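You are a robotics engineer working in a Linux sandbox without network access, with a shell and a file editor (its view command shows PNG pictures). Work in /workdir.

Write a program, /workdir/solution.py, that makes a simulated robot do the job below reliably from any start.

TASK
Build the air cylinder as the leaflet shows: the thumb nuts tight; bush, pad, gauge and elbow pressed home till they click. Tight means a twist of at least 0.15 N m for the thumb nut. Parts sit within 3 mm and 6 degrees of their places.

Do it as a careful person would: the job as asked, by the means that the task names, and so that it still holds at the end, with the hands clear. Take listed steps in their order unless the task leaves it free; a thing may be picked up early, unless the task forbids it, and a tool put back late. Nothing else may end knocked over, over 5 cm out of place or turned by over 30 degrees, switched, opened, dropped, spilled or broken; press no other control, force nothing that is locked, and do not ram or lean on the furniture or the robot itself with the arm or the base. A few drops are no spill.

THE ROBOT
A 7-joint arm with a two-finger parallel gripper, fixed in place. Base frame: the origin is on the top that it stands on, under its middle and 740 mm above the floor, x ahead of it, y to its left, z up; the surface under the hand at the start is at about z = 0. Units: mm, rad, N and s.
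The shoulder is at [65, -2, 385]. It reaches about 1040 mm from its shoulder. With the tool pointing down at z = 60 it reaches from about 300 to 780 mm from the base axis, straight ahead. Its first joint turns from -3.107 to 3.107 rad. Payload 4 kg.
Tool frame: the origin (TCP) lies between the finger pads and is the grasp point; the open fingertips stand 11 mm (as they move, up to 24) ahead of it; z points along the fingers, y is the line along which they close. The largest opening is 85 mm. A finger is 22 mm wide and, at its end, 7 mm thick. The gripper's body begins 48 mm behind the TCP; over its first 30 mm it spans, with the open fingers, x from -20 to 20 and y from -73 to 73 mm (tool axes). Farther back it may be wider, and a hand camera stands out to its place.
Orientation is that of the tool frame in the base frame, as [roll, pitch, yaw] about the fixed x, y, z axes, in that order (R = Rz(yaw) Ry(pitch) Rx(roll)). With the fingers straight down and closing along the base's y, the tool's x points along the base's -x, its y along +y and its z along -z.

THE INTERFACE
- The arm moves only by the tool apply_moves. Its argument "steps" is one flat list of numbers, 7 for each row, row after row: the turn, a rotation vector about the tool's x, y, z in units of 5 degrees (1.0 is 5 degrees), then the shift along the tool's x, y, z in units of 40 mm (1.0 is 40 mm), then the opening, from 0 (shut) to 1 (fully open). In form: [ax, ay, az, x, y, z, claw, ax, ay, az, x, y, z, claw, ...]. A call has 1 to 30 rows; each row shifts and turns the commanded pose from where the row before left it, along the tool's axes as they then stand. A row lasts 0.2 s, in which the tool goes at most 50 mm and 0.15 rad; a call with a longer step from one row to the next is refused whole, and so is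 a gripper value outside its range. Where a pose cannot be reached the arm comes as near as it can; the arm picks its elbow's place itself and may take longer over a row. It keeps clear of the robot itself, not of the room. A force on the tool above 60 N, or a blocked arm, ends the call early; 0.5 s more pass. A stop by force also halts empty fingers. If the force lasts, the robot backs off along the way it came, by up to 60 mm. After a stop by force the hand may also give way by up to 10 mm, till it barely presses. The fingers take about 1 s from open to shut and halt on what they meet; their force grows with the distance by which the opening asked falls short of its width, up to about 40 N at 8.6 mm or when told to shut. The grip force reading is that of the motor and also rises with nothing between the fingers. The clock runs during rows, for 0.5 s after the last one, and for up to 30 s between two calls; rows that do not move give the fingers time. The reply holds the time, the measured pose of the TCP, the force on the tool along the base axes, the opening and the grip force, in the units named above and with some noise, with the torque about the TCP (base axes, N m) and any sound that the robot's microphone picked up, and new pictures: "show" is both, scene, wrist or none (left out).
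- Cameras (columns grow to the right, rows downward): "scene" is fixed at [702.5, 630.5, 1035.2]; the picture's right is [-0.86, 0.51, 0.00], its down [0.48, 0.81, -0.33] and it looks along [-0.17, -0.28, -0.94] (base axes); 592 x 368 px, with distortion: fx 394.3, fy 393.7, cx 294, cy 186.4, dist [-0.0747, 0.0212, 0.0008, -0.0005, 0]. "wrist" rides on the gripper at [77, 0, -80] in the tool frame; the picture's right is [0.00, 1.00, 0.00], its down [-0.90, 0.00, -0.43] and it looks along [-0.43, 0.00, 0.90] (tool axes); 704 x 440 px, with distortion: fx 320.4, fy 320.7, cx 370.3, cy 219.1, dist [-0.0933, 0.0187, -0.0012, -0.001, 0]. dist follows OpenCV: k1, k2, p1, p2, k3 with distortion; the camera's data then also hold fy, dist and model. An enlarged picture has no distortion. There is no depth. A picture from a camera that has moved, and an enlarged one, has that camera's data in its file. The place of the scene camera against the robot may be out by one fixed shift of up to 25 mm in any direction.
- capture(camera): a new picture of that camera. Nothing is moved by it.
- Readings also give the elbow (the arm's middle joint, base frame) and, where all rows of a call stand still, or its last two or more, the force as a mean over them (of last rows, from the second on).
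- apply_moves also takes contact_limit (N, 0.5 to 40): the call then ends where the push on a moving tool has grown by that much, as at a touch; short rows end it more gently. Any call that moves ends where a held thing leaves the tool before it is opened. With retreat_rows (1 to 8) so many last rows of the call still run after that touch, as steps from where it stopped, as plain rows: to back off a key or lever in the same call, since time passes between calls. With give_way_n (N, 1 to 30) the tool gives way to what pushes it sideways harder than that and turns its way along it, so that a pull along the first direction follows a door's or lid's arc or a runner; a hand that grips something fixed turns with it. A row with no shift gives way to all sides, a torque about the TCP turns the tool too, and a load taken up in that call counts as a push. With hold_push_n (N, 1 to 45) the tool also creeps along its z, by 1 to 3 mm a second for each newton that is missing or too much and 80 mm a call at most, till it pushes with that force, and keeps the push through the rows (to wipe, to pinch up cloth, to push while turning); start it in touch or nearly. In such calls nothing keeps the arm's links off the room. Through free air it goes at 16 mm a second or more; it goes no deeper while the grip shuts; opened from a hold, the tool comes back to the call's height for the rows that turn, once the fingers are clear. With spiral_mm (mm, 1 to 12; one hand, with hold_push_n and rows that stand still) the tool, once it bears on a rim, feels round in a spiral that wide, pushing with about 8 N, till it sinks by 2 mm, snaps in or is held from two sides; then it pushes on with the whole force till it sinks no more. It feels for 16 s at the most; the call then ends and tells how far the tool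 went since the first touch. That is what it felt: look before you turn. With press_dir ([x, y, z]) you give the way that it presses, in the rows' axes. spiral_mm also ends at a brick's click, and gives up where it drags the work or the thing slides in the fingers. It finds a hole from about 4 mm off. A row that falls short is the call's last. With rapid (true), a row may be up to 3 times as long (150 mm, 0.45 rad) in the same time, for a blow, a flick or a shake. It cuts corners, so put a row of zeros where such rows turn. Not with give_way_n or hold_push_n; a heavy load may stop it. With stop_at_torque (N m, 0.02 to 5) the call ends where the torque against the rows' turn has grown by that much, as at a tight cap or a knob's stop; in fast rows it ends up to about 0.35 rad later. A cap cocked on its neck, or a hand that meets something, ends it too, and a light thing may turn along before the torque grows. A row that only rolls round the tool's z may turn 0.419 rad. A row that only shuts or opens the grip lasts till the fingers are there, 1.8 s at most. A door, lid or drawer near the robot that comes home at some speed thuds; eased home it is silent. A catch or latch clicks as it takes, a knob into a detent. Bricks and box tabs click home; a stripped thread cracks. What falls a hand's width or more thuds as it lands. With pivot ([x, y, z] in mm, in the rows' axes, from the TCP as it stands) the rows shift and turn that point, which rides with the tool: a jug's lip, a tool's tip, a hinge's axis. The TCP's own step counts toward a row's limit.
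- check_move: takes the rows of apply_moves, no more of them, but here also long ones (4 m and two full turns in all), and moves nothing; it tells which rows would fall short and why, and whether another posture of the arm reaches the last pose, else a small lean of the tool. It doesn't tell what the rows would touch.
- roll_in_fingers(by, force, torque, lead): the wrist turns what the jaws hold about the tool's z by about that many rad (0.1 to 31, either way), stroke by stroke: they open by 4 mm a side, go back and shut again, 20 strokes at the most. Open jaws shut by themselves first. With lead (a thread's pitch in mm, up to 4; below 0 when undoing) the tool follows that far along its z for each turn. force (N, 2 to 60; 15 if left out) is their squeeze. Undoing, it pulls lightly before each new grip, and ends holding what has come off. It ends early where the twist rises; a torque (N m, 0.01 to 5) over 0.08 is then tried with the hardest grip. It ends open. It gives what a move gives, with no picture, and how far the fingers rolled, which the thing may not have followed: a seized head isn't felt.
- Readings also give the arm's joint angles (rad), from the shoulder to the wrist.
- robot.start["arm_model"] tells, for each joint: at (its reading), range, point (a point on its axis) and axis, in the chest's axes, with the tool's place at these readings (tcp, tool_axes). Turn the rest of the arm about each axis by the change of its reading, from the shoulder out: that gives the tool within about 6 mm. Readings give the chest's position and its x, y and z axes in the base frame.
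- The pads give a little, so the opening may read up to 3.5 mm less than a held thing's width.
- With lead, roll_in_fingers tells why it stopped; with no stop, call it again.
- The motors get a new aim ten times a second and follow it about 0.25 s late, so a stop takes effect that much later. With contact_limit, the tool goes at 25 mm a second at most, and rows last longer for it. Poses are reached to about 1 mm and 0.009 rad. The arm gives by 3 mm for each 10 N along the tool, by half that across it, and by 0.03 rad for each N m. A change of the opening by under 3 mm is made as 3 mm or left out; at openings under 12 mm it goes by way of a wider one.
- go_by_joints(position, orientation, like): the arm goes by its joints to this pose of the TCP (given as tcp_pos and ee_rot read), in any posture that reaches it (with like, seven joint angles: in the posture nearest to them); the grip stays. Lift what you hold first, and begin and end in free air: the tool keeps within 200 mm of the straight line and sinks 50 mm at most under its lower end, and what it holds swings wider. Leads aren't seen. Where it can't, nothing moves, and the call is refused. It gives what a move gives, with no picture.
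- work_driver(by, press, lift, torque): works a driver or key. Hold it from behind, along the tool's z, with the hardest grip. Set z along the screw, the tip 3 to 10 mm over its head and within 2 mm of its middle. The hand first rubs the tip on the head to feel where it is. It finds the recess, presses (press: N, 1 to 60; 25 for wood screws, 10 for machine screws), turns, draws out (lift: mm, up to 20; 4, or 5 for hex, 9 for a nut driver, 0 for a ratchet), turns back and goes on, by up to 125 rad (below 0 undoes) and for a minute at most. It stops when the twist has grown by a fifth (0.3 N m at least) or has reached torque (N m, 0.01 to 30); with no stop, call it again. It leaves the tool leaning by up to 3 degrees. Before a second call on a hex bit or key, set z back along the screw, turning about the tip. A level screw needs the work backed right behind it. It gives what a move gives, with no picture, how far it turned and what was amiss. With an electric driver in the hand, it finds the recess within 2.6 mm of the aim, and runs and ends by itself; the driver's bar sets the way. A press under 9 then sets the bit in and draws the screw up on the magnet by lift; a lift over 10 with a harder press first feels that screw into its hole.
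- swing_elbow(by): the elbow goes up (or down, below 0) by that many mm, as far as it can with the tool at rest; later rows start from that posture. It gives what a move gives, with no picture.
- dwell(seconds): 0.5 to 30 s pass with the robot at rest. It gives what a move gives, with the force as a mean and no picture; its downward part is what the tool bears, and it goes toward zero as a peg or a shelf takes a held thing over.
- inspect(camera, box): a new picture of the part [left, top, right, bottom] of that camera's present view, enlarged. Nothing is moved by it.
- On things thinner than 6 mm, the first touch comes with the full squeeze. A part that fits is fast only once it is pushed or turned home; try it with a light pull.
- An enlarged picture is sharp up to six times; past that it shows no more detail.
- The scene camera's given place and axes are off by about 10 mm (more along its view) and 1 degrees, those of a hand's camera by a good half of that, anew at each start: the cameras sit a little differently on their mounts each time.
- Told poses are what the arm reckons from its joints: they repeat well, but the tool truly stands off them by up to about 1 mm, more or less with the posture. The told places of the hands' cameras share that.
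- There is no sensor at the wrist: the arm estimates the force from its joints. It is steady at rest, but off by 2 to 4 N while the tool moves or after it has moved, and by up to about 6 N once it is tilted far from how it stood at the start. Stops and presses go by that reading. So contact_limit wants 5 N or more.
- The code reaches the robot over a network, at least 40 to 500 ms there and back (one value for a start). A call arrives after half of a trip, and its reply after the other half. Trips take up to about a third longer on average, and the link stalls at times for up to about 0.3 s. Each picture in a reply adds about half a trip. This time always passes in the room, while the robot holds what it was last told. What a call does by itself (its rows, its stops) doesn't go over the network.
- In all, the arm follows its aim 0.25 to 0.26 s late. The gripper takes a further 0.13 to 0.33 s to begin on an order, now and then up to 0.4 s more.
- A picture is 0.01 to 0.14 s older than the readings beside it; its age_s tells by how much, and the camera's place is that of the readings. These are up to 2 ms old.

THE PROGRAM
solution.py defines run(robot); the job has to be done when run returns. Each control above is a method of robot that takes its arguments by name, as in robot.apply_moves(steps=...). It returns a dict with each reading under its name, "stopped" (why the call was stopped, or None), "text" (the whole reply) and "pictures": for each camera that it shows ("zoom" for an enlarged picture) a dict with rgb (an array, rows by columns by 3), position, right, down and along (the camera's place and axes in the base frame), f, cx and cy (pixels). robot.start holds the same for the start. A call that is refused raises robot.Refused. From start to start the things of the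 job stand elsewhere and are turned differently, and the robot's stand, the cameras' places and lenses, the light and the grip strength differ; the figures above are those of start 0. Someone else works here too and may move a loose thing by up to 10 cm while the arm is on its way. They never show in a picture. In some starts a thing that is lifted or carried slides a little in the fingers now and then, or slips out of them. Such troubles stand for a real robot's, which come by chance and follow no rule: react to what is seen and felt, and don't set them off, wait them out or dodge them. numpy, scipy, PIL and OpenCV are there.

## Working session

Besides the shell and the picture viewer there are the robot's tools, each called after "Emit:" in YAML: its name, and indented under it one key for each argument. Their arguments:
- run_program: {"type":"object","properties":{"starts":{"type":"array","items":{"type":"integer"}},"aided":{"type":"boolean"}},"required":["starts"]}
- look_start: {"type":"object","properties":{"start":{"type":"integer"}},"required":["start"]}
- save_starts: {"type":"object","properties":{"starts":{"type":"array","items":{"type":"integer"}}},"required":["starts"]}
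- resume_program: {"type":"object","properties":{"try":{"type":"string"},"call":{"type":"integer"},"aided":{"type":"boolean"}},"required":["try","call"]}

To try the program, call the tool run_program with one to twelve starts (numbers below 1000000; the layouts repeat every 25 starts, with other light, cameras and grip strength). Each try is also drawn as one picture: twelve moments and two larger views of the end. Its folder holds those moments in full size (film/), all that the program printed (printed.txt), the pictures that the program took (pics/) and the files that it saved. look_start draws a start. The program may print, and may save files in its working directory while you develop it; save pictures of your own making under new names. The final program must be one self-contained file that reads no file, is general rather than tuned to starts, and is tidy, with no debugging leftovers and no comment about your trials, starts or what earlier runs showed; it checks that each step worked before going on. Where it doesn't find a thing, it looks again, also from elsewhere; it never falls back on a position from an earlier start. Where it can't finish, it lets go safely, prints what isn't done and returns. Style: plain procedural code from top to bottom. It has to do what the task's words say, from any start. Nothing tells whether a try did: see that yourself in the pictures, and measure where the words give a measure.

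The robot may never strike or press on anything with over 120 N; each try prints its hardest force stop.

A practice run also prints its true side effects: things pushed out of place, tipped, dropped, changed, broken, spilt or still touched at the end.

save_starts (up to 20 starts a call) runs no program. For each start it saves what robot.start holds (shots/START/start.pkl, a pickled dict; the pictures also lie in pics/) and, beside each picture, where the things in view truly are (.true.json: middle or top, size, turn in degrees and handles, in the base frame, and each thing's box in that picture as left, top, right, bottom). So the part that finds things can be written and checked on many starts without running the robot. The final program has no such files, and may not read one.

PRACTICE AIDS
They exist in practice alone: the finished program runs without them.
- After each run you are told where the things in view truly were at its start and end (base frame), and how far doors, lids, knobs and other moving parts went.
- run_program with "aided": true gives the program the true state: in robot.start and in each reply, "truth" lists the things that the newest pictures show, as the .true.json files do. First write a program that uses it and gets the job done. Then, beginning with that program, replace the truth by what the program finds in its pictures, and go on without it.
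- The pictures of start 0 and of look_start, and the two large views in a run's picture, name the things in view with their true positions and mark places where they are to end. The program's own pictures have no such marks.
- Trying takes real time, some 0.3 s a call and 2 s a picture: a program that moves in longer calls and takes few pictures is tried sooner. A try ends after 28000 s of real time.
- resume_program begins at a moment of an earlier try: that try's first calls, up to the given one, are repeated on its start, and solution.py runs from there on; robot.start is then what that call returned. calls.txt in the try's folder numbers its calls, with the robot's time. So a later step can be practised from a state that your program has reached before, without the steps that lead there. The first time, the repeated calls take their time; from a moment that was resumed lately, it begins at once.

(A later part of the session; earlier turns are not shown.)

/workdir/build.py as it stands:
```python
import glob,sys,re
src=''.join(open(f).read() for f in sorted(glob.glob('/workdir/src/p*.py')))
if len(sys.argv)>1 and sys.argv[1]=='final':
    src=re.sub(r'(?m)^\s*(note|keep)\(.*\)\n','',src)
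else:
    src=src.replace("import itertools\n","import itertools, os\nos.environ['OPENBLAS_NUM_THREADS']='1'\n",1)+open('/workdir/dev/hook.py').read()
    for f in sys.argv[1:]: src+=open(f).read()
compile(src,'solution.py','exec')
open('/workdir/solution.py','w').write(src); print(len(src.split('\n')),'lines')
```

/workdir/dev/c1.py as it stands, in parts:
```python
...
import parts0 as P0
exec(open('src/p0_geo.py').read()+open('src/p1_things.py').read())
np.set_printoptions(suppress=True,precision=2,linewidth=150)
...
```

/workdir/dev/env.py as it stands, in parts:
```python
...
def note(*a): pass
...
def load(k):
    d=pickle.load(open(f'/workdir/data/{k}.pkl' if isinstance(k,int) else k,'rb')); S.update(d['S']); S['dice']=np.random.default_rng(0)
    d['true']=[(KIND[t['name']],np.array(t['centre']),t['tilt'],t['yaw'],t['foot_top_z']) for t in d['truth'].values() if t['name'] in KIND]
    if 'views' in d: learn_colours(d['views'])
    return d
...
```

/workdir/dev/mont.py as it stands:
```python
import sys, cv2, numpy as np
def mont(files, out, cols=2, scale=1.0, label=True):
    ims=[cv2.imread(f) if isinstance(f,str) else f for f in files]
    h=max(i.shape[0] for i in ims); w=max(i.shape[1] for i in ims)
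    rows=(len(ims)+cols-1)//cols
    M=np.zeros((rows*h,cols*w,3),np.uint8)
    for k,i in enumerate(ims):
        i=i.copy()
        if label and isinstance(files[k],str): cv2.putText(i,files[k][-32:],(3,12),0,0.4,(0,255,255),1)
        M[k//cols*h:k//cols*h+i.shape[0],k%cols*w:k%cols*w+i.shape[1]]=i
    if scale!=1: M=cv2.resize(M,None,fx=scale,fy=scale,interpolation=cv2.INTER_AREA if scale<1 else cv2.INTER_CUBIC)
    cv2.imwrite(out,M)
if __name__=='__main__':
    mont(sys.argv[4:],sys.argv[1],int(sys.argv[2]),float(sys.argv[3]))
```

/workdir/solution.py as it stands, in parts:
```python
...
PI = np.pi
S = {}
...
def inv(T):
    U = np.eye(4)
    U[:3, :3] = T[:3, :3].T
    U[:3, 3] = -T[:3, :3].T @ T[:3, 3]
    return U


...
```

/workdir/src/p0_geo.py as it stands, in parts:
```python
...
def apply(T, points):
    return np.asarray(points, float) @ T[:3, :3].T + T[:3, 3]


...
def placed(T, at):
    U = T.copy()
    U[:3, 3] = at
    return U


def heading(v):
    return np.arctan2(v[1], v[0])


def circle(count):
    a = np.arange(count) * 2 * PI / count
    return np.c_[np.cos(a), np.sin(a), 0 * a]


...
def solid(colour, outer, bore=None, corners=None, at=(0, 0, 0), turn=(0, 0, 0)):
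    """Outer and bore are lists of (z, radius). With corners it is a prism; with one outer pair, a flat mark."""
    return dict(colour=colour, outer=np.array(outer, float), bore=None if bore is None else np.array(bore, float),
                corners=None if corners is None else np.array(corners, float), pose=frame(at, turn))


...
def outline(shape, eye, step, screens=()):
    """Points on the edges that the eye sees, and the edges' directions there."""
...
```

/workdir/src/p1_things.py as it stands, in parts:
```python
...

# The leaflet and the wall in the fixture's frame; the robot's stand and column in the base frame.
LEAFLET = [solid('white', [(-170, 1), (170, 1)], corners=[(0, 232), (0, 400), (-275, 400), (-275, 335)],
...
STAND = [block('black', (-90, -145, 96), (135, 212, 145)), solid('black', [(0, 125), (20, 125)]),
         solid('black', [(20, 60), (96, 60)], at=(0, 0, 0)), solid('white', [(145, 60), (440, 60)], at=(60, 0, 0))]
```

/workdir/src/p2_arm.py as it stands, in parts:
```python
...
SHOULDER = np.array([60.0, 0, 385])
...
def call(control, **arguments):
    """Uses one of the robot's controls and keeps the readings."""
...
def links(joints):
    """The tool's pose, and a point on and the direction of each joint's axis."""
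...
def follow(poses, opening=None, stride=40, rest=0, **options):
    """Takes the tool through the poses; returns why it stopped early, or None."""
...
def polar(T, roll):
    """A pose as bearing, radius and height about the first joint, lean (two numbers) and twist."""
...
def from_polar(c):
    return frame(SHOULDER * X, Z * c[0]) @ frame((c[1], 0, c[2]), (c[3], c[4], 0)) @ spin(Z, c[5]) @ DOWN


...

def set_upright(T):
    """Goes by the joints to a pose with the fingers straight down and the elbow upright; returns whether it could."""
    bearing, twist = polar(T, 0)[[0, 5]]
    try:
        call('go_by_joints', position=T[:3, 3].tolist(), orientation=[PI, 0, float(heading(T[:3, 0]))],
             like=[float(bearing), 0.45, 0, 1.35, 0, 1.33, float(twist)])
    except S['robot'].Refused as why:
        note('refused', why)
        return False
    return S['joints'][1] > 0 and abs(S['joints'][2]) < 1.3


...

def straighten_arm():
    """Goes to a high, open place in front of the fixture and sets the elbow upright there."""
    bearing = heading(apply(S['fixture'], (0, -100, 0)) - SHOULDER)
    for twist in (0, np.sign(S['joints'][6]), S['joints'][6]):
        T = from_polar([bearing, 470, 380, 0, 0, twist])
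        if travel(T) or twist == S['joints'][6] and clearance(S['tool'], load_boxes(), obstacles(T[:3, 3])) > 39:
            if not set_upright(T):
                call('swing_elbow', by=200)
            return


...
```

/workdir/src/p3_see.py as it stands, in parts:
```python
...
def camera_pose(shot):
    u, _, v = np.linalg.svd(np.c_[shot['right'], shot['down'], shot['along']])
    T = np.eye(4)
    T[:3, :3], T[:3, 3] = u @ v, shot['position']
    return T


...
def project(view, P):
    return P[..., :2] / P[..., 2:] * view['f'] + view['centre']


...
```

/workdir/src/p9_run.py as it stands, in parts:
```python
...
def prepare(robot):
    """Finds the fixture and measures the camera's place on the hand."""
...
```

```bash
cd /workdir && cat > /tmp/d.py <<'E'
exec(open('/workdir/dev/env.py').read())
for k in range(25):
    st=pickle.load(open(f'shots/{k}/start.pkl','rb'))
    sc=st['pictures']['scene']
    c=np.array(sc['position'])-np.array(sc['along'])*sc['position'][2]/sc['along'][2]
    d=pickle.load(open(f'data/{k}.pkl','rb')) if os.path.exists(f'data/{k}.pkl') else None
    F=d['S']['fixture'] if d else np.eye(4)
    print(k,np.array(st['tcp_pos']).round(),np.array(st['joint angles']),'centre',c[:2].round(),'| in fixture: tcp',apply(inv(F),st['tcp_pos'])[:2].round(),'base',apply(inv(F),SHOULDER)[:2].round(),'cam',apply(inv(F),sc['position']).round(), 'yaw',round(np.degrees(heading(F[:3,0]))))
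E
python3 /tmp/d.py; cat runs/031_start22/printed.txt | head; ls runs/031_start22/film
```

```text
0 [200. 415. 343.] [ 1.19  0.37 -0.07  1.62  0.03  1.16  1.87] centre [517. 319.] | in fixture: tcp [ 330. -141.] base [470. 273.] cam [-172. -358. 1035.] yaw 180
1 [188. 420. 379.] [ 1.23  0.34 -0.06  1.54  0.02  1.27  1.85] centre [433. 286.] | in fixture: tcp [-182.  143.] base [-311. -276.] cam [ -38. -294. 1115.] yaw 0
2 [315. 429. 346.] [ 1.14  0.5   0.18  1.4  -0.09  1.25  2.19] centre [624.  93.] | in fixture: tcp [ 215. -256.] base [470. 173.] cam [ 980. -479.  816.] yaw -180
3 [543. -13. 295.] [-0.65  0.81 -1.17  1.52  0.76  1.32  2.54] centre [ 538. -226.] | in fixture: tcp [-127.   98.] base [-479. -234.] cam [  61. -342. 1071.] yaw -45
4 [347. 302. 356.] [ 0.75  0.31 -0.07  1.66  0.02  1.18  2.31] centre [395. 220.] | in fixture: tcp [-73.  26.] base [-359. -277.] cam [-161. -372. 1035.] yaw 0
5 [337. 401. 319.] [ 0.9   0.5  -0.11  1.49  0.06  1.16  2.13] centre [549. 210.] | in fixture: tcp [-184.  124.] base [-461. -277.] cam [  67. -228. 1042.] yaw 0
6 [305. 298. 372.] [ 0.79  0.23 -0.11  1.71  0.03  1.2   2.23] centre [525. 165.] | in fixture: tcp [ 225. -126.] base [469. 173.] cam [-197. -289. 1019.] yaw 180
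7 [540.  59. 298.] [-0.45  0.72 -1.    1.52  0.63  1.25  2.49] centre [ 490. -212.] | in fixture: tcp [-80. 146.] base [-378. -235.] cam [  50. -287. 1146.] yaw -45
8 [495.  58. 360.] [-0.47  0.51 -0.93  1.56  0.41  1.28  2.62] centre [ 562. -198.] | in fixture: tcp [-211.  115.] base [-479. -233.] cam [ 236. -312. 1033.] yaw -45
9 [ 468. -277.  362.] [-0.29  0.49  0.5   1.4  -0.24  1.31 -2.34] centre [ 592. -304.] | in fixture: tcp [   7. -142.] base [-477. -234.] cam [ 159. -261. 1082.] yaw -45
10 [334. 257. 367.] [ 0.6   0.21 -0.18  1.76  0.04  1.18  2.35] centre [230. 293.] | in fixture: tcp [-37. -20.] base [-310. -277.] cam [ 521. -356.  697.] yaw 0
11 [446. 320. 336.] [ 0.57  0.52 -0.2   1.4   0.1   1.23  2.37] centre [294. 245.] | in fixture: tcp [26. 42.] base [-360. -278.] cam [ 665. -462.  657.] yaw 0
12 [182. 422. 337.] [ 1.22  0.38 -0.1   1.62  0.04  1.15  1.82] centre [467. 266.] | in fixture: tcp [-338.  145.] base [-460. -277.] cam [ -31. -234. 1025.] yaw 0
13 [ -83. -452.  381.] [-1.84  0.41  0.07  1.41 -0.03  1.32 -1.23] centre [ 203. -470.] | in fixture: tcp [ -18. -360.] base [-469. -216.] cam [   6. -278. 1068.] yaw -90
14 [451.  92. 367.] [-0.35  0.36 -0.8   1.67  0.27  1.23  2.64] centre [ 529. -202.] | in fixture: tcp [-266.  106.] base [-477. -236.] cam [  48. -207. 1029.] yaw -45
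15 [486.  98. 403.] [-0.47  0.55 -1.15  1.46  0.5   1.45  2.46] centre [538. 126.] | in fixture: tcp [44. 76.] base [470. 174.] cam [ 122. -389. 1001.] yaw 180
16 [481. 205. 327.] [ 0.07  0.52 -0.59  1.53  0.3   1.19  2.42] centre [355. 258.] | in fixture: tcp [ 61. -71.] base [-360. -277.] cam [ 228. -188. 1014.] yaw 0
17 [460.   4. 370.] [ 2.21 -0.74  1.53  1.71  0.75  1.5   2.37] centre [369. 329.] | in fixture: tcp [460.   4.] base [60.  0.] cam [913.  -2. 861.] yaw 0
18 [543.  12. 348.] [-0.51  0.63 -0.93  1.43  0.5   1.33  2.7 ] centre [603. 169.] | in fixture: tcp [ -27. -216.] base [-511. -227.] cam [ 128. -438. 1390.] yaw 0
19 [458.  37. 391.] [-0.67  0.44 -1.12  1.6   0.41  1.35  2.64] centre [636. 140.] | in fixture: tcp [-111. -190.] base [-509. -228.] cam [  -9. -387. 1398.] yaw 0
20 [505. 200. 294.] [ 0.05  0.6  -0.6   1.51  0.36  1.14  2.42] centre [516. 263.] | in fixture: tcp [-15. -77.] base [-461. -276.] cam [ 199. -417. 1358.] yaw 0
21 [ 458. -147.  354.] [ 0.3   0.42  0.95  1.66 -0.36  1.24 -2.42] centre [ 550. -245.] | in fixture: tcp [-92. -58.] base [-478. -235.] cam [  16. -259. 1131.] yaw -45
22 [451.   3. 395.] [-2.27 -0.81 -1.35  1.62 -0.79  1.69 -2.25] centre [584. 363.] | in fixture: tcp [ 78. 270.] base [469. 273.] cam [ 265. -257. 1003.] yaw 180
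23 [451.  90. 351.] [-0.38  0.39 -0.84  1.7   0.32  1.19  2.6 ] centre [479. 270.] | in fixture: tcp [ -20. -188.] base [-411. -278.] cam [ 160. -388. 1371.] yaw 0
24 [529.  92. 364.] [-0.33  0.58 -0.89  1.42  0.45  1.35  2.56] centre [494. 395.] | in fixture: tcp [ 108. -184.] base [-361. -277.] cam [-161. -177.  980.] yaw 0
Stopped: the fixture was not found.
Not done: barrel, piston, tube, ring, spring, cap, nut, nut, nut, nut, bush, pad, gauge, elbow, tightening the thumb nuts.
00_0s.png
01_0s.png
02_8s.png
03_8s.png
04_8s.png
05_14s.png
06_14s.png
07_19s.png
08_19s.png
09_19s.png
10_24s.png
11_24s.png
```

```bash
cd /workdir && python3 - <<'E'
import cv2,glob
f=sorted(glob.glob('runs/031_start22/film/*'))
print(f)
ims=[cv2.imread(x) for x in f]
print([i.shape for i in ims])
import numpy as np
a=np.vstack([np.hstack([ims[0],ims[2]]),np.hstack([ims[3],ims[6]])])
cv2.imwrite('/tmp/a.png',a)
E
```

```text
['runs/031_start22/film/00_0s.png', 'runs/031_start22/film/01_0s.png', 'runs/031_start22/film/02_8s.png', 'runs/031_start22/film/03_8s.png', 'runs/031_start22/film/04_8s.png', 'runs/031_start22/film/05_14s.png', 'runs/031_start22/film/06_14s.png', 'runs/031_start22/film/07_19s.png', 'runs/031_start22/film/08_19s.png', 'runs/031_start22/film/09_19s.png', 'runs/031_start22/film/10_24s.png', 'runs/031_start22/film/11_24s.png']
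[(400, 640, 3), (400, 640, 3), (400, 640, 3), (400, 640, 3), (400, 640, 3), (400, 640, 3), (400, 640, 3), (400, 640, 3), (400, 640, 3), (400, 640, 3), (400, 640, 3), (400, 640, 3)]
```

View /tmp/a.png

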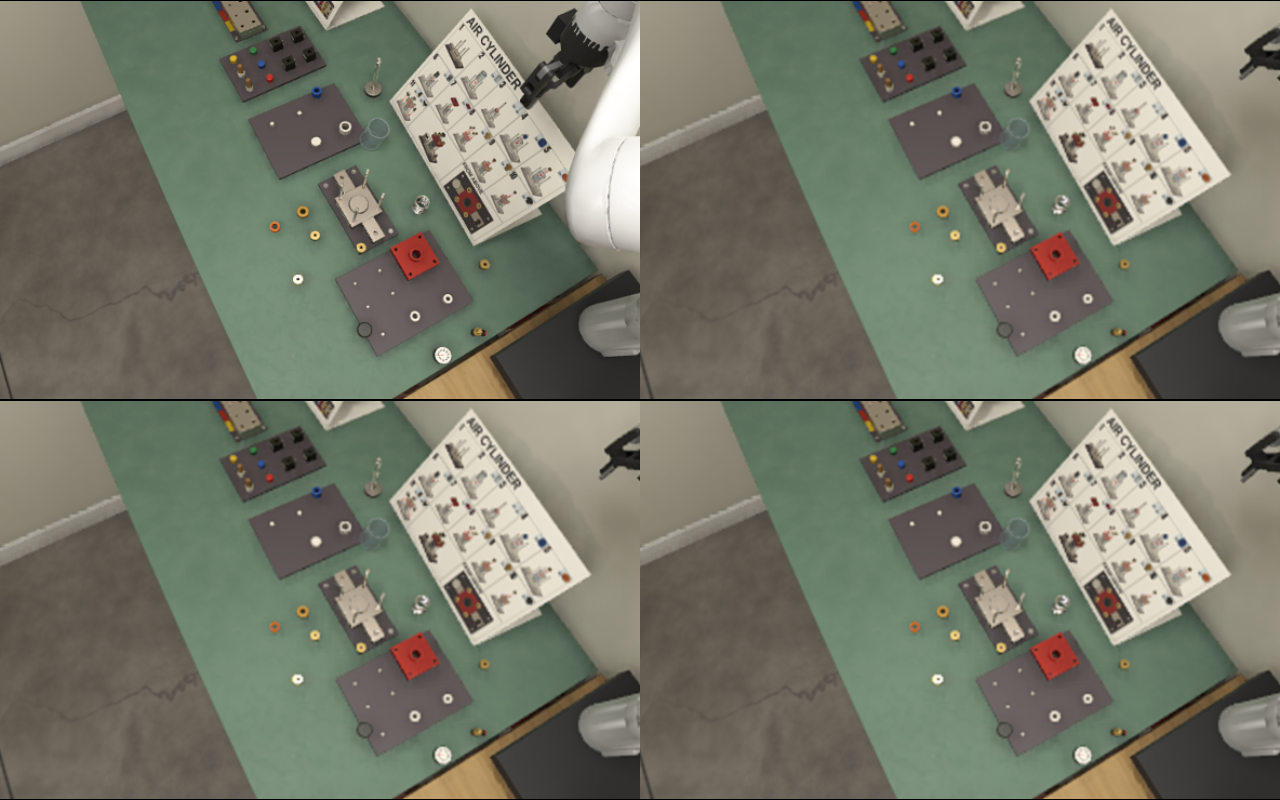

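```bash
cd /workdir && cat > /tmp/d.py <<'E'
exec(open('/workdir/dev/env.py').read())
st=pickle.load(open(f'shots/22/start.pkl','rb'))
S['arm']=st['arm_model']; print(S['arm']['range'])
q0=np.array(st['joint angles']); 
T,p,a=links(q0); print(T[:3,3],p)
q1=np.array([-1.6,-0.2,-1.2,1.8,-0.2,1.3,-1.0]); T,p,a=links(q1); print(T[:3,3],p)
print(open('runs/031_start22/log.txt').readline())
st=pickle.load(open(f'shots/17/start.pkl','rb'))
S['arm']=st['arm_model']
q0=np.array(st['joint angles']); 
T,p,a=links(q0); print(T[:3,3],p)
print(st['text'])
E
python3 /tmp/d.py
```

```text
[[-3.05433, 3.05433], [-2.19911, 2.19911], [-3.05433, 3.05433], [0.03491, 2.53073], [-3.05433, 3.05433], [-2.04204, 2.04204], [-3.05433, 3.05433]]
[451.61   3.31 395.65] [[ 60.     0.   256.7 ]
 [ 55.9    3.5  385.  ]
 [148.54 123.88 530.67]
 [249.98 242.56 671.84]
 [384.76  84.72 692.41]
 [451.45   3.41 705.15]
 [451.54   3.45 537.75]]
[371.82 -47.67 439.68] [[ 60.     0.   256.7 ]
 [ 54.61   0.2  385.  ]
 [ 49.42  42.14 591.18]
 [ 53.16  89.68 796.19]
 [242.39   8.42 763.19]
 [337.37 -35.62 747.02]
 [355.98 -42.1  580.78]]
[2 8s]   < go_by_joints the arm was blocked (forearm on the robot's body); the commanded pose is now the measured one q [-1.6 -0.2 -1.2  1.8 -0.2  1.3 -1. ] F [1.4 3.1 1. ] | the forearm leant on something, up to 197 N hardest press of base, trunk or arm so far: 193 N stops so far: 1 stopped: the arm was blocked (forearm on the robot's body); the commanded pose is now the measured one

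[460.22   4.56 370.67] [[  60.      0.    256.7 ]
 [  64.3     3.2   385.  ]
 [ 154.99 -106.89  539.85]
 [ 237.47 -217.19  698.91]
 [ 383.91  -69.11  688.01]
 [ 459.67    4.43  680.17]
 [ 459.95    4.55  512.77]]
clock: 0.0
tcp_pos: [460.0, 4.3, 370.4]
ee_rot: [-3.141, 0.002, 3.14]
wrist_force: [0.0, 0.0, 0.0]
torque: [0.0, 0.0, 0.0]
grip_width: 85.2
finger_force: 0.1
joint angles: [2.215, -0.744, 1.529, 1.709, 0.747, 1.496, 2.372]
elbow: [237.1, -216.9, 699.0]
chest position: [0.1, -0.1, 384.8]
chest axes: [[1.0, 0.0, 0.0], [0.0, 1.0, 0.0], [0.0, 0.0, 1.0]]
```

```bash
cd /workdir && grep -H "blocked" runs/*/log.txt runs/*/printed.txt | grep -v 031_start22 | cut -c1-260 | awk -F: '{c[$1]++; if(c[$1]<=2) print}' | head -30; ls runs | grep -E "start(22|0|12|2)$"
```

```text
runs/016_start0/log.txt:[32 75s]   < apply_moves stopped in row 11: the arm was blocked (upper arm on something outside); the commanded pose is now the measured one q [ 1.2 -0.2 -0.2  2.2  0.1  1.2 -1.1] F [-0.8  0.8 -1.2] | mean force: [-2.94, -6.82, 3.53] jo
runs/016_start0/log.txt:[33 79s]   < apply_moves stopped in row 13: the arm was blocked (upper arm on something outside); the commanded pose is now the measured one q [ 1.3 -0.2  0.3  2.2  0.   1.2  0.2] F [-1.3  0.9 -1.3] | joints allow a turn about the tool'
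runs/019_start17/log.txt:[37 96s]   < apply_moves stopped in row 3: the arm was blocked (arm near the robot's body); the commanded pose is now the measured one q [ 3.1 -0.   1.3  2.1  0.6  1.1 -2.2] F [-3.7 -0.2 -2.8] | joints allow a turn about the tool's z o
015_start0
016_start0
018_start0
018_start12
018_start2
019_start22
020_start0
021_start0
022_start0
028_start0
028_start2
029_start0
029_start2
031_start22
```

```bash
cd /workdir && python3 - <<'E'
import cv2,glob,numpy as np
a=[cv2.resize(cv2.imread(f),(640,400)) for k in (22,17) for f in sorted(glob.glob(f'shots/{k}/pics/*.png'))[:2]]
cv2.imwrite('/tmp/a.png',np.vstack([np.hstack(a[:2]),np.hstack(a[2:])]))
E
```

```text
(no output)
```

View /tmp/a.png

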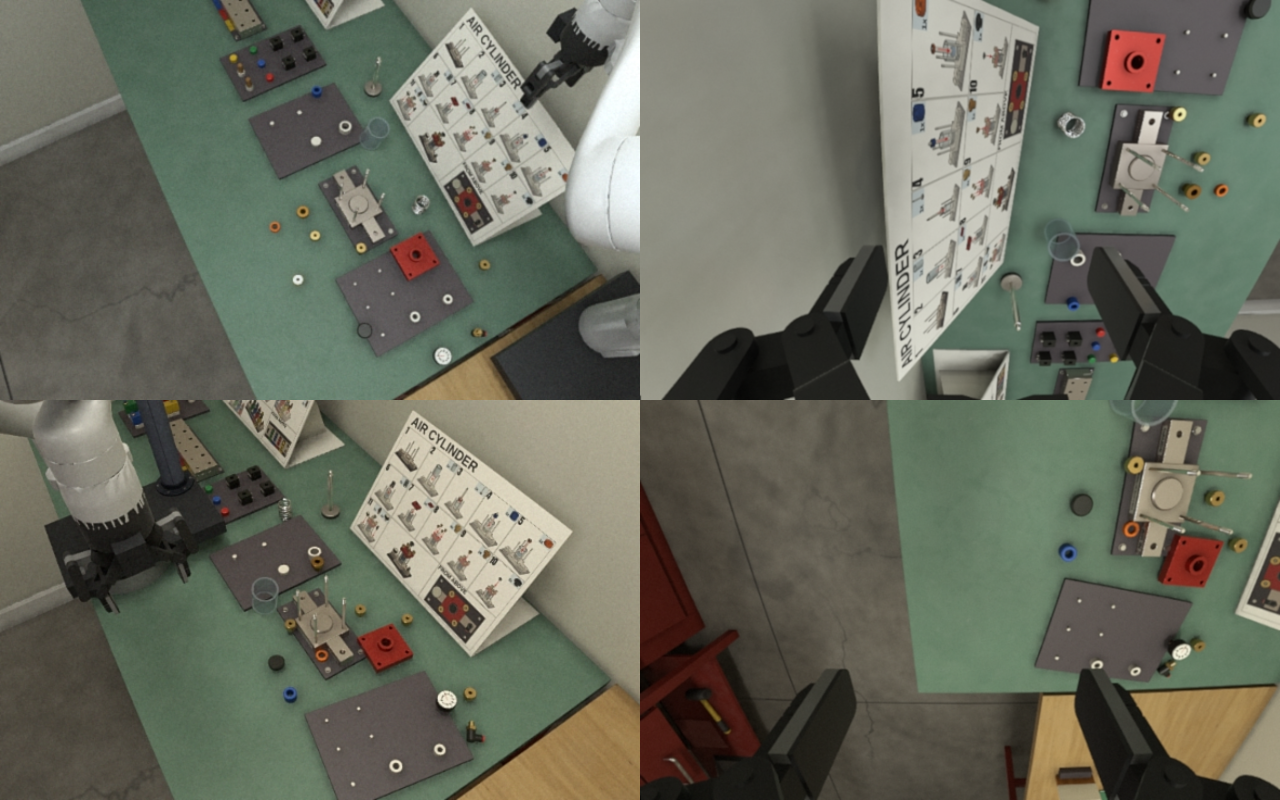

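```bash
cd /workdir && head -12 runs/019_start22/log.txt | cut -c1-250; head -12 runs/019_start22/calls.txt; ls runs/019_start22/ runs/031_start22 | head -40; grep -h "go_by_joints" runs/031_start22/log.txt | tail -2 | cut -c1-400
```

```text
[1 1s]   < apply_moves None q [-2.3 -0.8 -1.4  1.6 -0.8  1.7 -2.3] F [ 0.  -0.1  0. ] | mean force: [0.03, 0.0, 0.0] joints allow a turn about the tool's z of: [1.047, -6.109]
[2 8s]   < apply_moves None q [-1.7 -0.9 -1.9  1.1 -0.5  1.4 -0.8] F [ 1.3 -0.6  1.4] | joints allow a turn about the tool's z of: [2.443, -4.363]
[3 9s]   < apply_moves None q [-1.7 -0.9 -1.9  1.1 -0.5  1.4 -0.8] F [ 1.5 -0.8  1.6] | mean force: [1.56, -0.8, 1.6] joints allow a turn about the tool's z of: [2.443, -4.363]
[4 9s] fixture [530.1 267.6  -0.8] 0.68
[4 9s] white 99.36 158.95
[5 13s]   < apply_moves None q [-2.4 -1.2 -2.1  0.5 -0.8  1.9 -1. ] F [0.5 0.2 1.6] | mean force: [0.59, 0.45, 0.95] joints allow a turn about the tool's z of: [2.094, -4.189]
[6 13s] view [526.3 266.4  -3.6] 0.72
[7 17s]   < apply_moves None q [-1.4 -1.1 -1.7  1.8 -0.8  0.9 -1.4] F [ 3.4 -0.3 -0.6] | mean force: [2.99, -0.54, -0.68] joints allow a turn about the tool's z of: [0.0, -5.76]
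[8 17s] view [527.5 267.5  -5.2] 0.73
[9 23s]   < apply_moves None q [-2.2 -0.9 -2.4  1.1 -0.4  1.4  0.5] F [ 1.5 -1.3  1.9] | mean force: [1.32, -0.63, 1.85] joints allow a turn about the tool's z of: [3.84, -2.793]
[10 23s] view [534.3 268.9  -5.3] 0.69
[11 29s]   < apply_moves None q [-1.8 -0.5 -2.1  2.1 -1.   0.5 -0.4] F [2.4 0.4 0.4] | mean force: [2.11, 0.34, 0.1] joints allow a turn about the tool's z of: [2.967, -4.363]
1 0.9 s apply_moves
2 7.7 s apply_moves
3 8.9 s apply_moves
4 9.2 s inspect
5 13.4 s apply_moves
6 13.7 s inspect
7 17.1 s apply_moves
8 17.5 s inspect
9 23.4 s apply_moves
10 23.7 s inspect
11 28.6 s apply_moves
12 28.9 s inspect
runs/019_start22/:
calls.txt
film
film.png
log.txt
pics
printed.txt
solution.py
survey.pkl

runs/031_start22:
calls.txt
film
film.png
log.txt
pics
printed.txt
solution.py
[12 22s]   < go_by_joints the arm was blocked (forearm on the robot's body); the commanded pose is now the measured one q [-1.7 -0.2 -1.3  1.8 -0.1  1.3 -1. ] F [1.  2.2 1.9] | the forearm leant on something, up to 57 N hardest press of base, trunk or arm so far: 193 N stops so far: 11 stopped: the arm was blocked (forearm on the robot's body); the commanded pose is now the measured one
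[13 24s]   < go_by_joints the arm was blocked (forearm on the robot's body); the commanded pose is now the measured one q [-1.6 -0.2 -1.3  1.8 -0.1  1.3 -1. ] F [2.2 3.7 2.1] | the forearm leant on something, up to 89 N hardest press of base, trunk or arm so far: 193 N stops so far: 12 stopped: the arm was blocked (forearm on the robot's body); the commanded pose is now the measured one
```

```bash
cd /workdir && cat > /tmp/d.py <<'E'
exec(open('/workdir/dev/env.py').read())
out=[]
for k in range(25):
    st=pickle.load(open(f'shots/{k}/start.pkl','rb'))
    sc=st['pictures']['scene']
    lens = dict(f=sc['f'], centre=(sc['cx'], sc['cy']))
    im=sc['rgb'][...,::-1].copy()
    u=project(lens,apply(inv(camera_pose(sc)),[(20,100,145),(20,170,145),(60,0,145)]))
    print(k,u.round().tolist(),im.shape)
    for p in u: cv2.circle(im,(int(p[0]),int(p[1])),3,(255,0,255),-1)
    cv2.putText(im,str(k),(5,25),0,0.9,(0,255,255),2)
    out.append(cv2.resize(im,(380,236),interpolation=cv2.INTER_AREA))
cv2.imwrite('/tmp/a.png',np.vstack([np.hstack(out[i:i+5]) for i in range(0,25,5)]))
E
python3 /tmp/d.py >/dev/null
```

```text
(no output)
```

View /tmp/a.png

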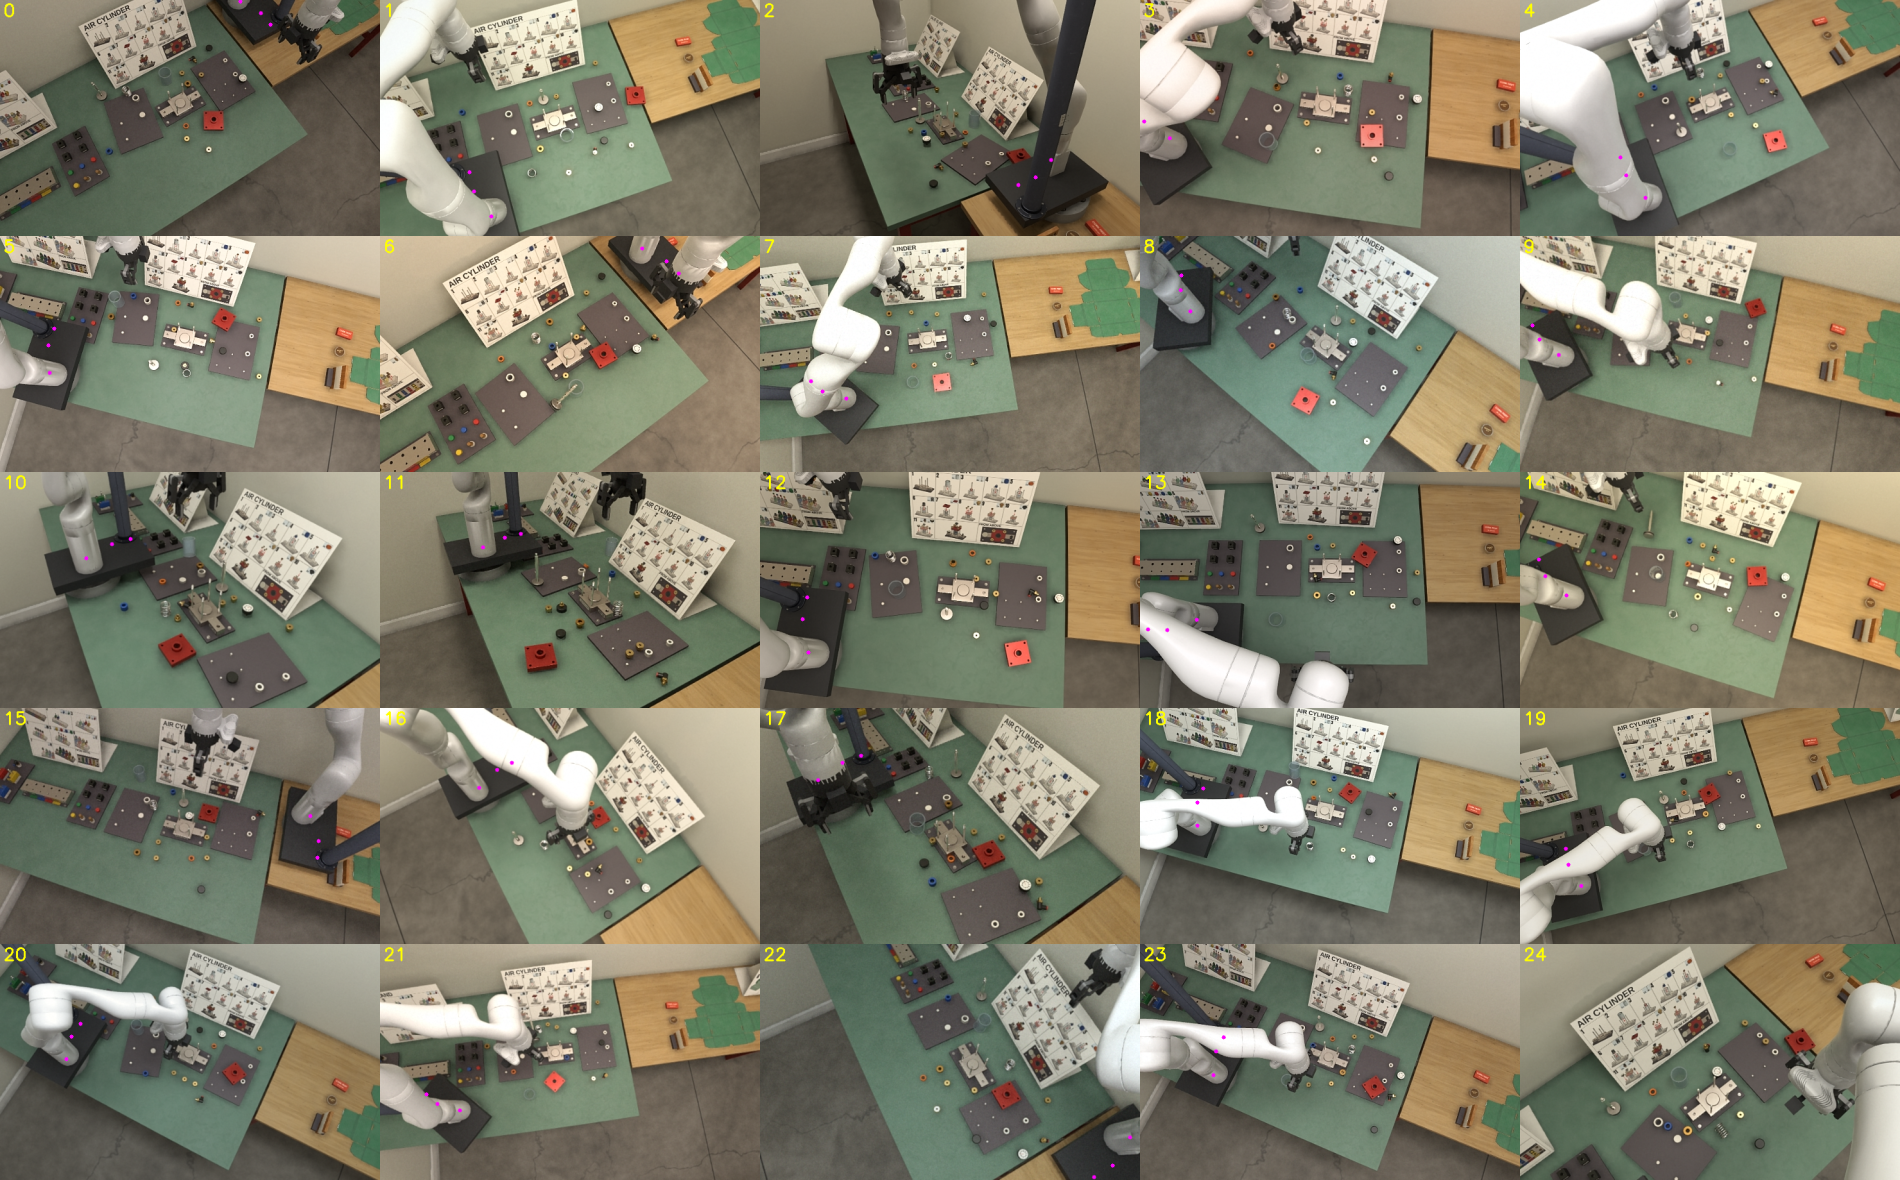

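```bash
cd /workdir && cat > /tmp/d.py <<'E'
exec(open('/workdir/dev/env.py').read())
out=[]
mast=[solid('black',[(145,42),(160,42)],at=(-35,160,0)),solid('black',[(160,27),(1200,27)],at=(-35,160,0))]
for k in (2,10,11,15,18,20):
    st=pickle.load(open(f'shots/{k}/start.pkl','rb'))
    sc=st['pictures']['scene']
    im=cv2.resize(np.clip((sc['rgb'][...,::-1]/255.)**.6*255,0,255).astype(np.uint8),None,fx=1.1,fy=1.1)
    C=inv(camera_pose(sc))
    P,_=outline(mast,inv(C)[:3,3],12)
    P=apply(C,P); P=P[(P[:,2]>100)&(abs(P[:,:2]/P[:,2:]).max(1)<1)]
    u=cv2.projectPoints(P,np.zeros(3),np.zeros(3),np.array([[sc['f'],0,sc['cx']],[0,sc['f'],sc['cy']],[0,0,1.]]),np.array(sc['dist']))[0][:,0]*1.1
    for p in u: cv2.circle(im,(int(p[0]),int(p[1])),1,(255,0,255),-1)
    cv2.putText(im,str(k),(5,25),0,0.9,(0,255,255),2)
    out.append(im[:400,:640])
cv2.imwrite('/tmp/a.png',np.vstack([np.hstack(out[i:i+3]) for i in range(0,6,3)]))
E
python3 /tmp/d.py
```

```text
(no output)
```

View /tmp/a.png

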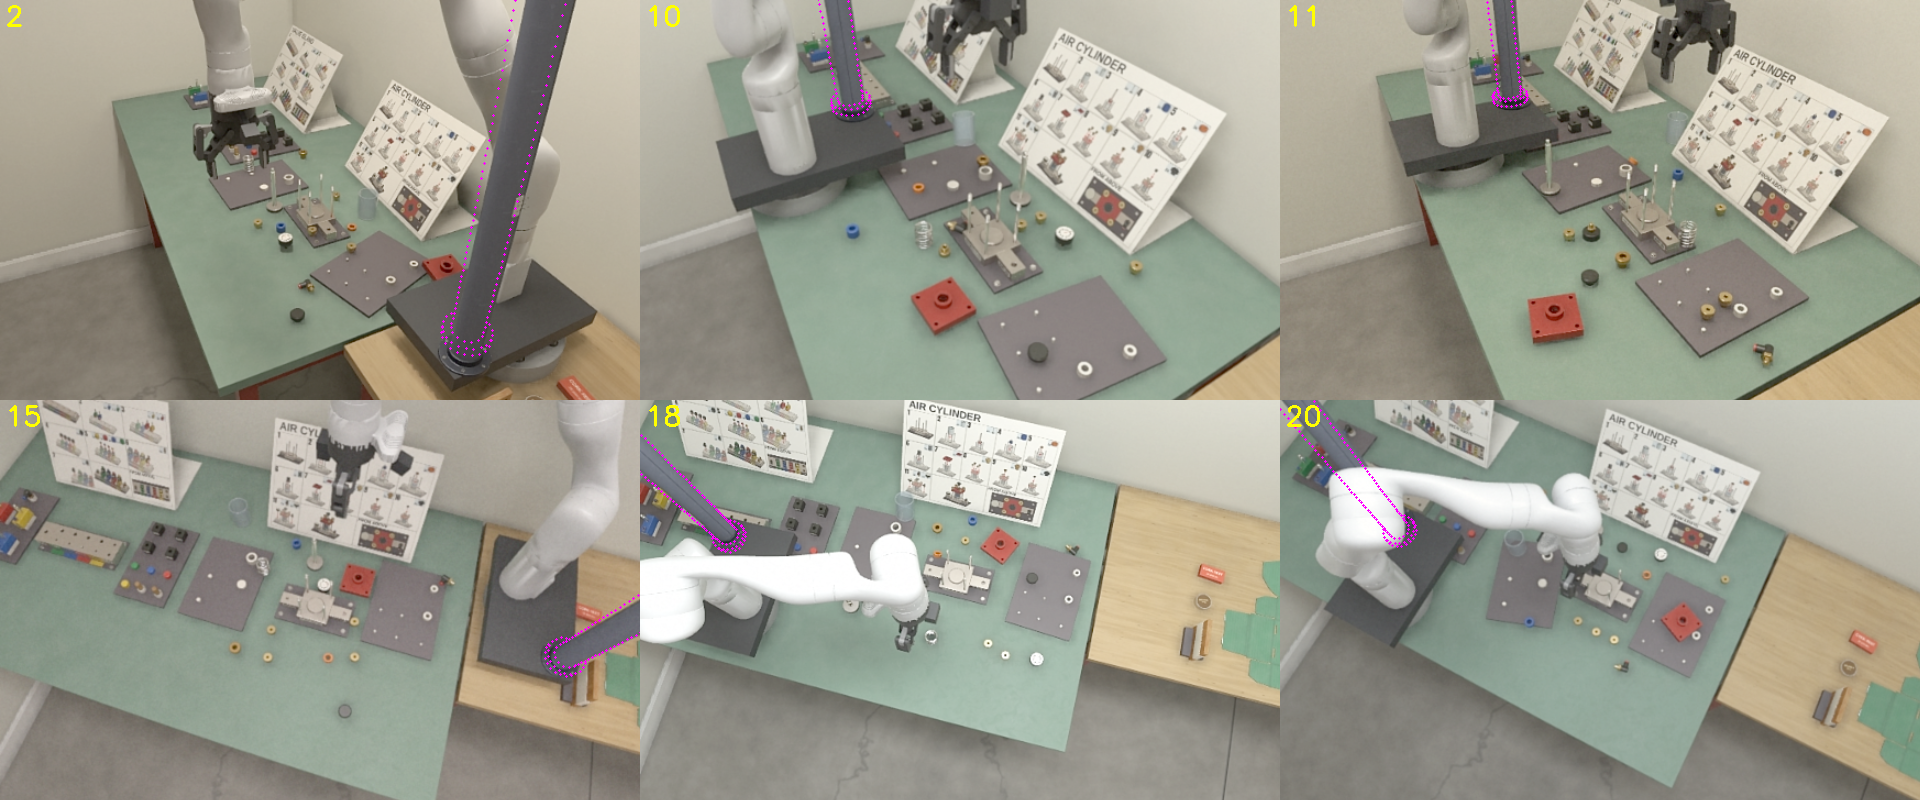

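```bash
cd /workdir && python3 - <<'E'
p='src/p1_things.py'; s=open(p).read()
s=s.replace("the robot's stand and column in the base frame","the robot's stand, column and mast in the base frame")
s=s.replace("solid('white', [(145, 60), (440, 60)], at=(60, 0, 0))]","solid('white', [(145, 60), (440, 60)], at=(60, 0, 0)),\n         solid('black', [(145, 28), (1000, 28)], at=(-38, 163, 0))]")
open(p,'w').write(s)
p='src/p2_arm.py'; s=open(p).read()
a=s.index('def set_upright'); b=s.index('def straighten_arm')
s=s[:a]+'''def elbow_is_up():
    return S['joints'][1] > 0 and abs(S['joints'][2]) < 1.3


def set_upright(T):
    """Goes by the joints to a pose with the fingers straight down and the elbow upright; returns whether it could."""
    bearing, twist = polar(T, 0)[[0, 5]]
    try:
        reply = call('go_by_joints', position=T[:3, 3].tolist(), orientation=[PI, 0, float(heading(T[:3, 0]))],
                     like=[float(bearing), 0.45, 0, 1.35, 0, 1.33, float(twist)])
    except S['robot'].Refused:
        return False
    if reply['stopped']:
        raise LookupError('the arm is blocked')
    return elbow_is_up()


def unfold_arm():
    """Raises the hand from where it starts. An arm that is wound up is unwound while its upper arm stands erect."""
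    follow([placed(S['tool'], [*S['tool'][:2, 3], max(370, S['tool'][2, 3])])])
    if elbow_is_up():
        return
    bearing, *_, twist = polar(S['tool'], 0)
    for radius in (380, 320):
        call('swing_elbow', by=300)
        note('swung', S['joints'])
        follow([from_polar([bearing, radius, 400, 0, 0, twist])], rest=1)
        note('drawn', S['joints'])
    for radius, twist in itertools.product((340, 380), (twist, twist / 2, 0)):
        if elbow_is_up() or set_upright(from_polar([bearing, radius, 400, 0, 0, twist])):
            return


'''+s[b:]
open(p,'w').write(s)
E
cat > /tmp/o.py <<'E'
def _run(robot):
    prepare(robot)
    note('prepared', S['joints'])
E
python3 build.py /tmp/o.py
```

```text
2029 lines
```

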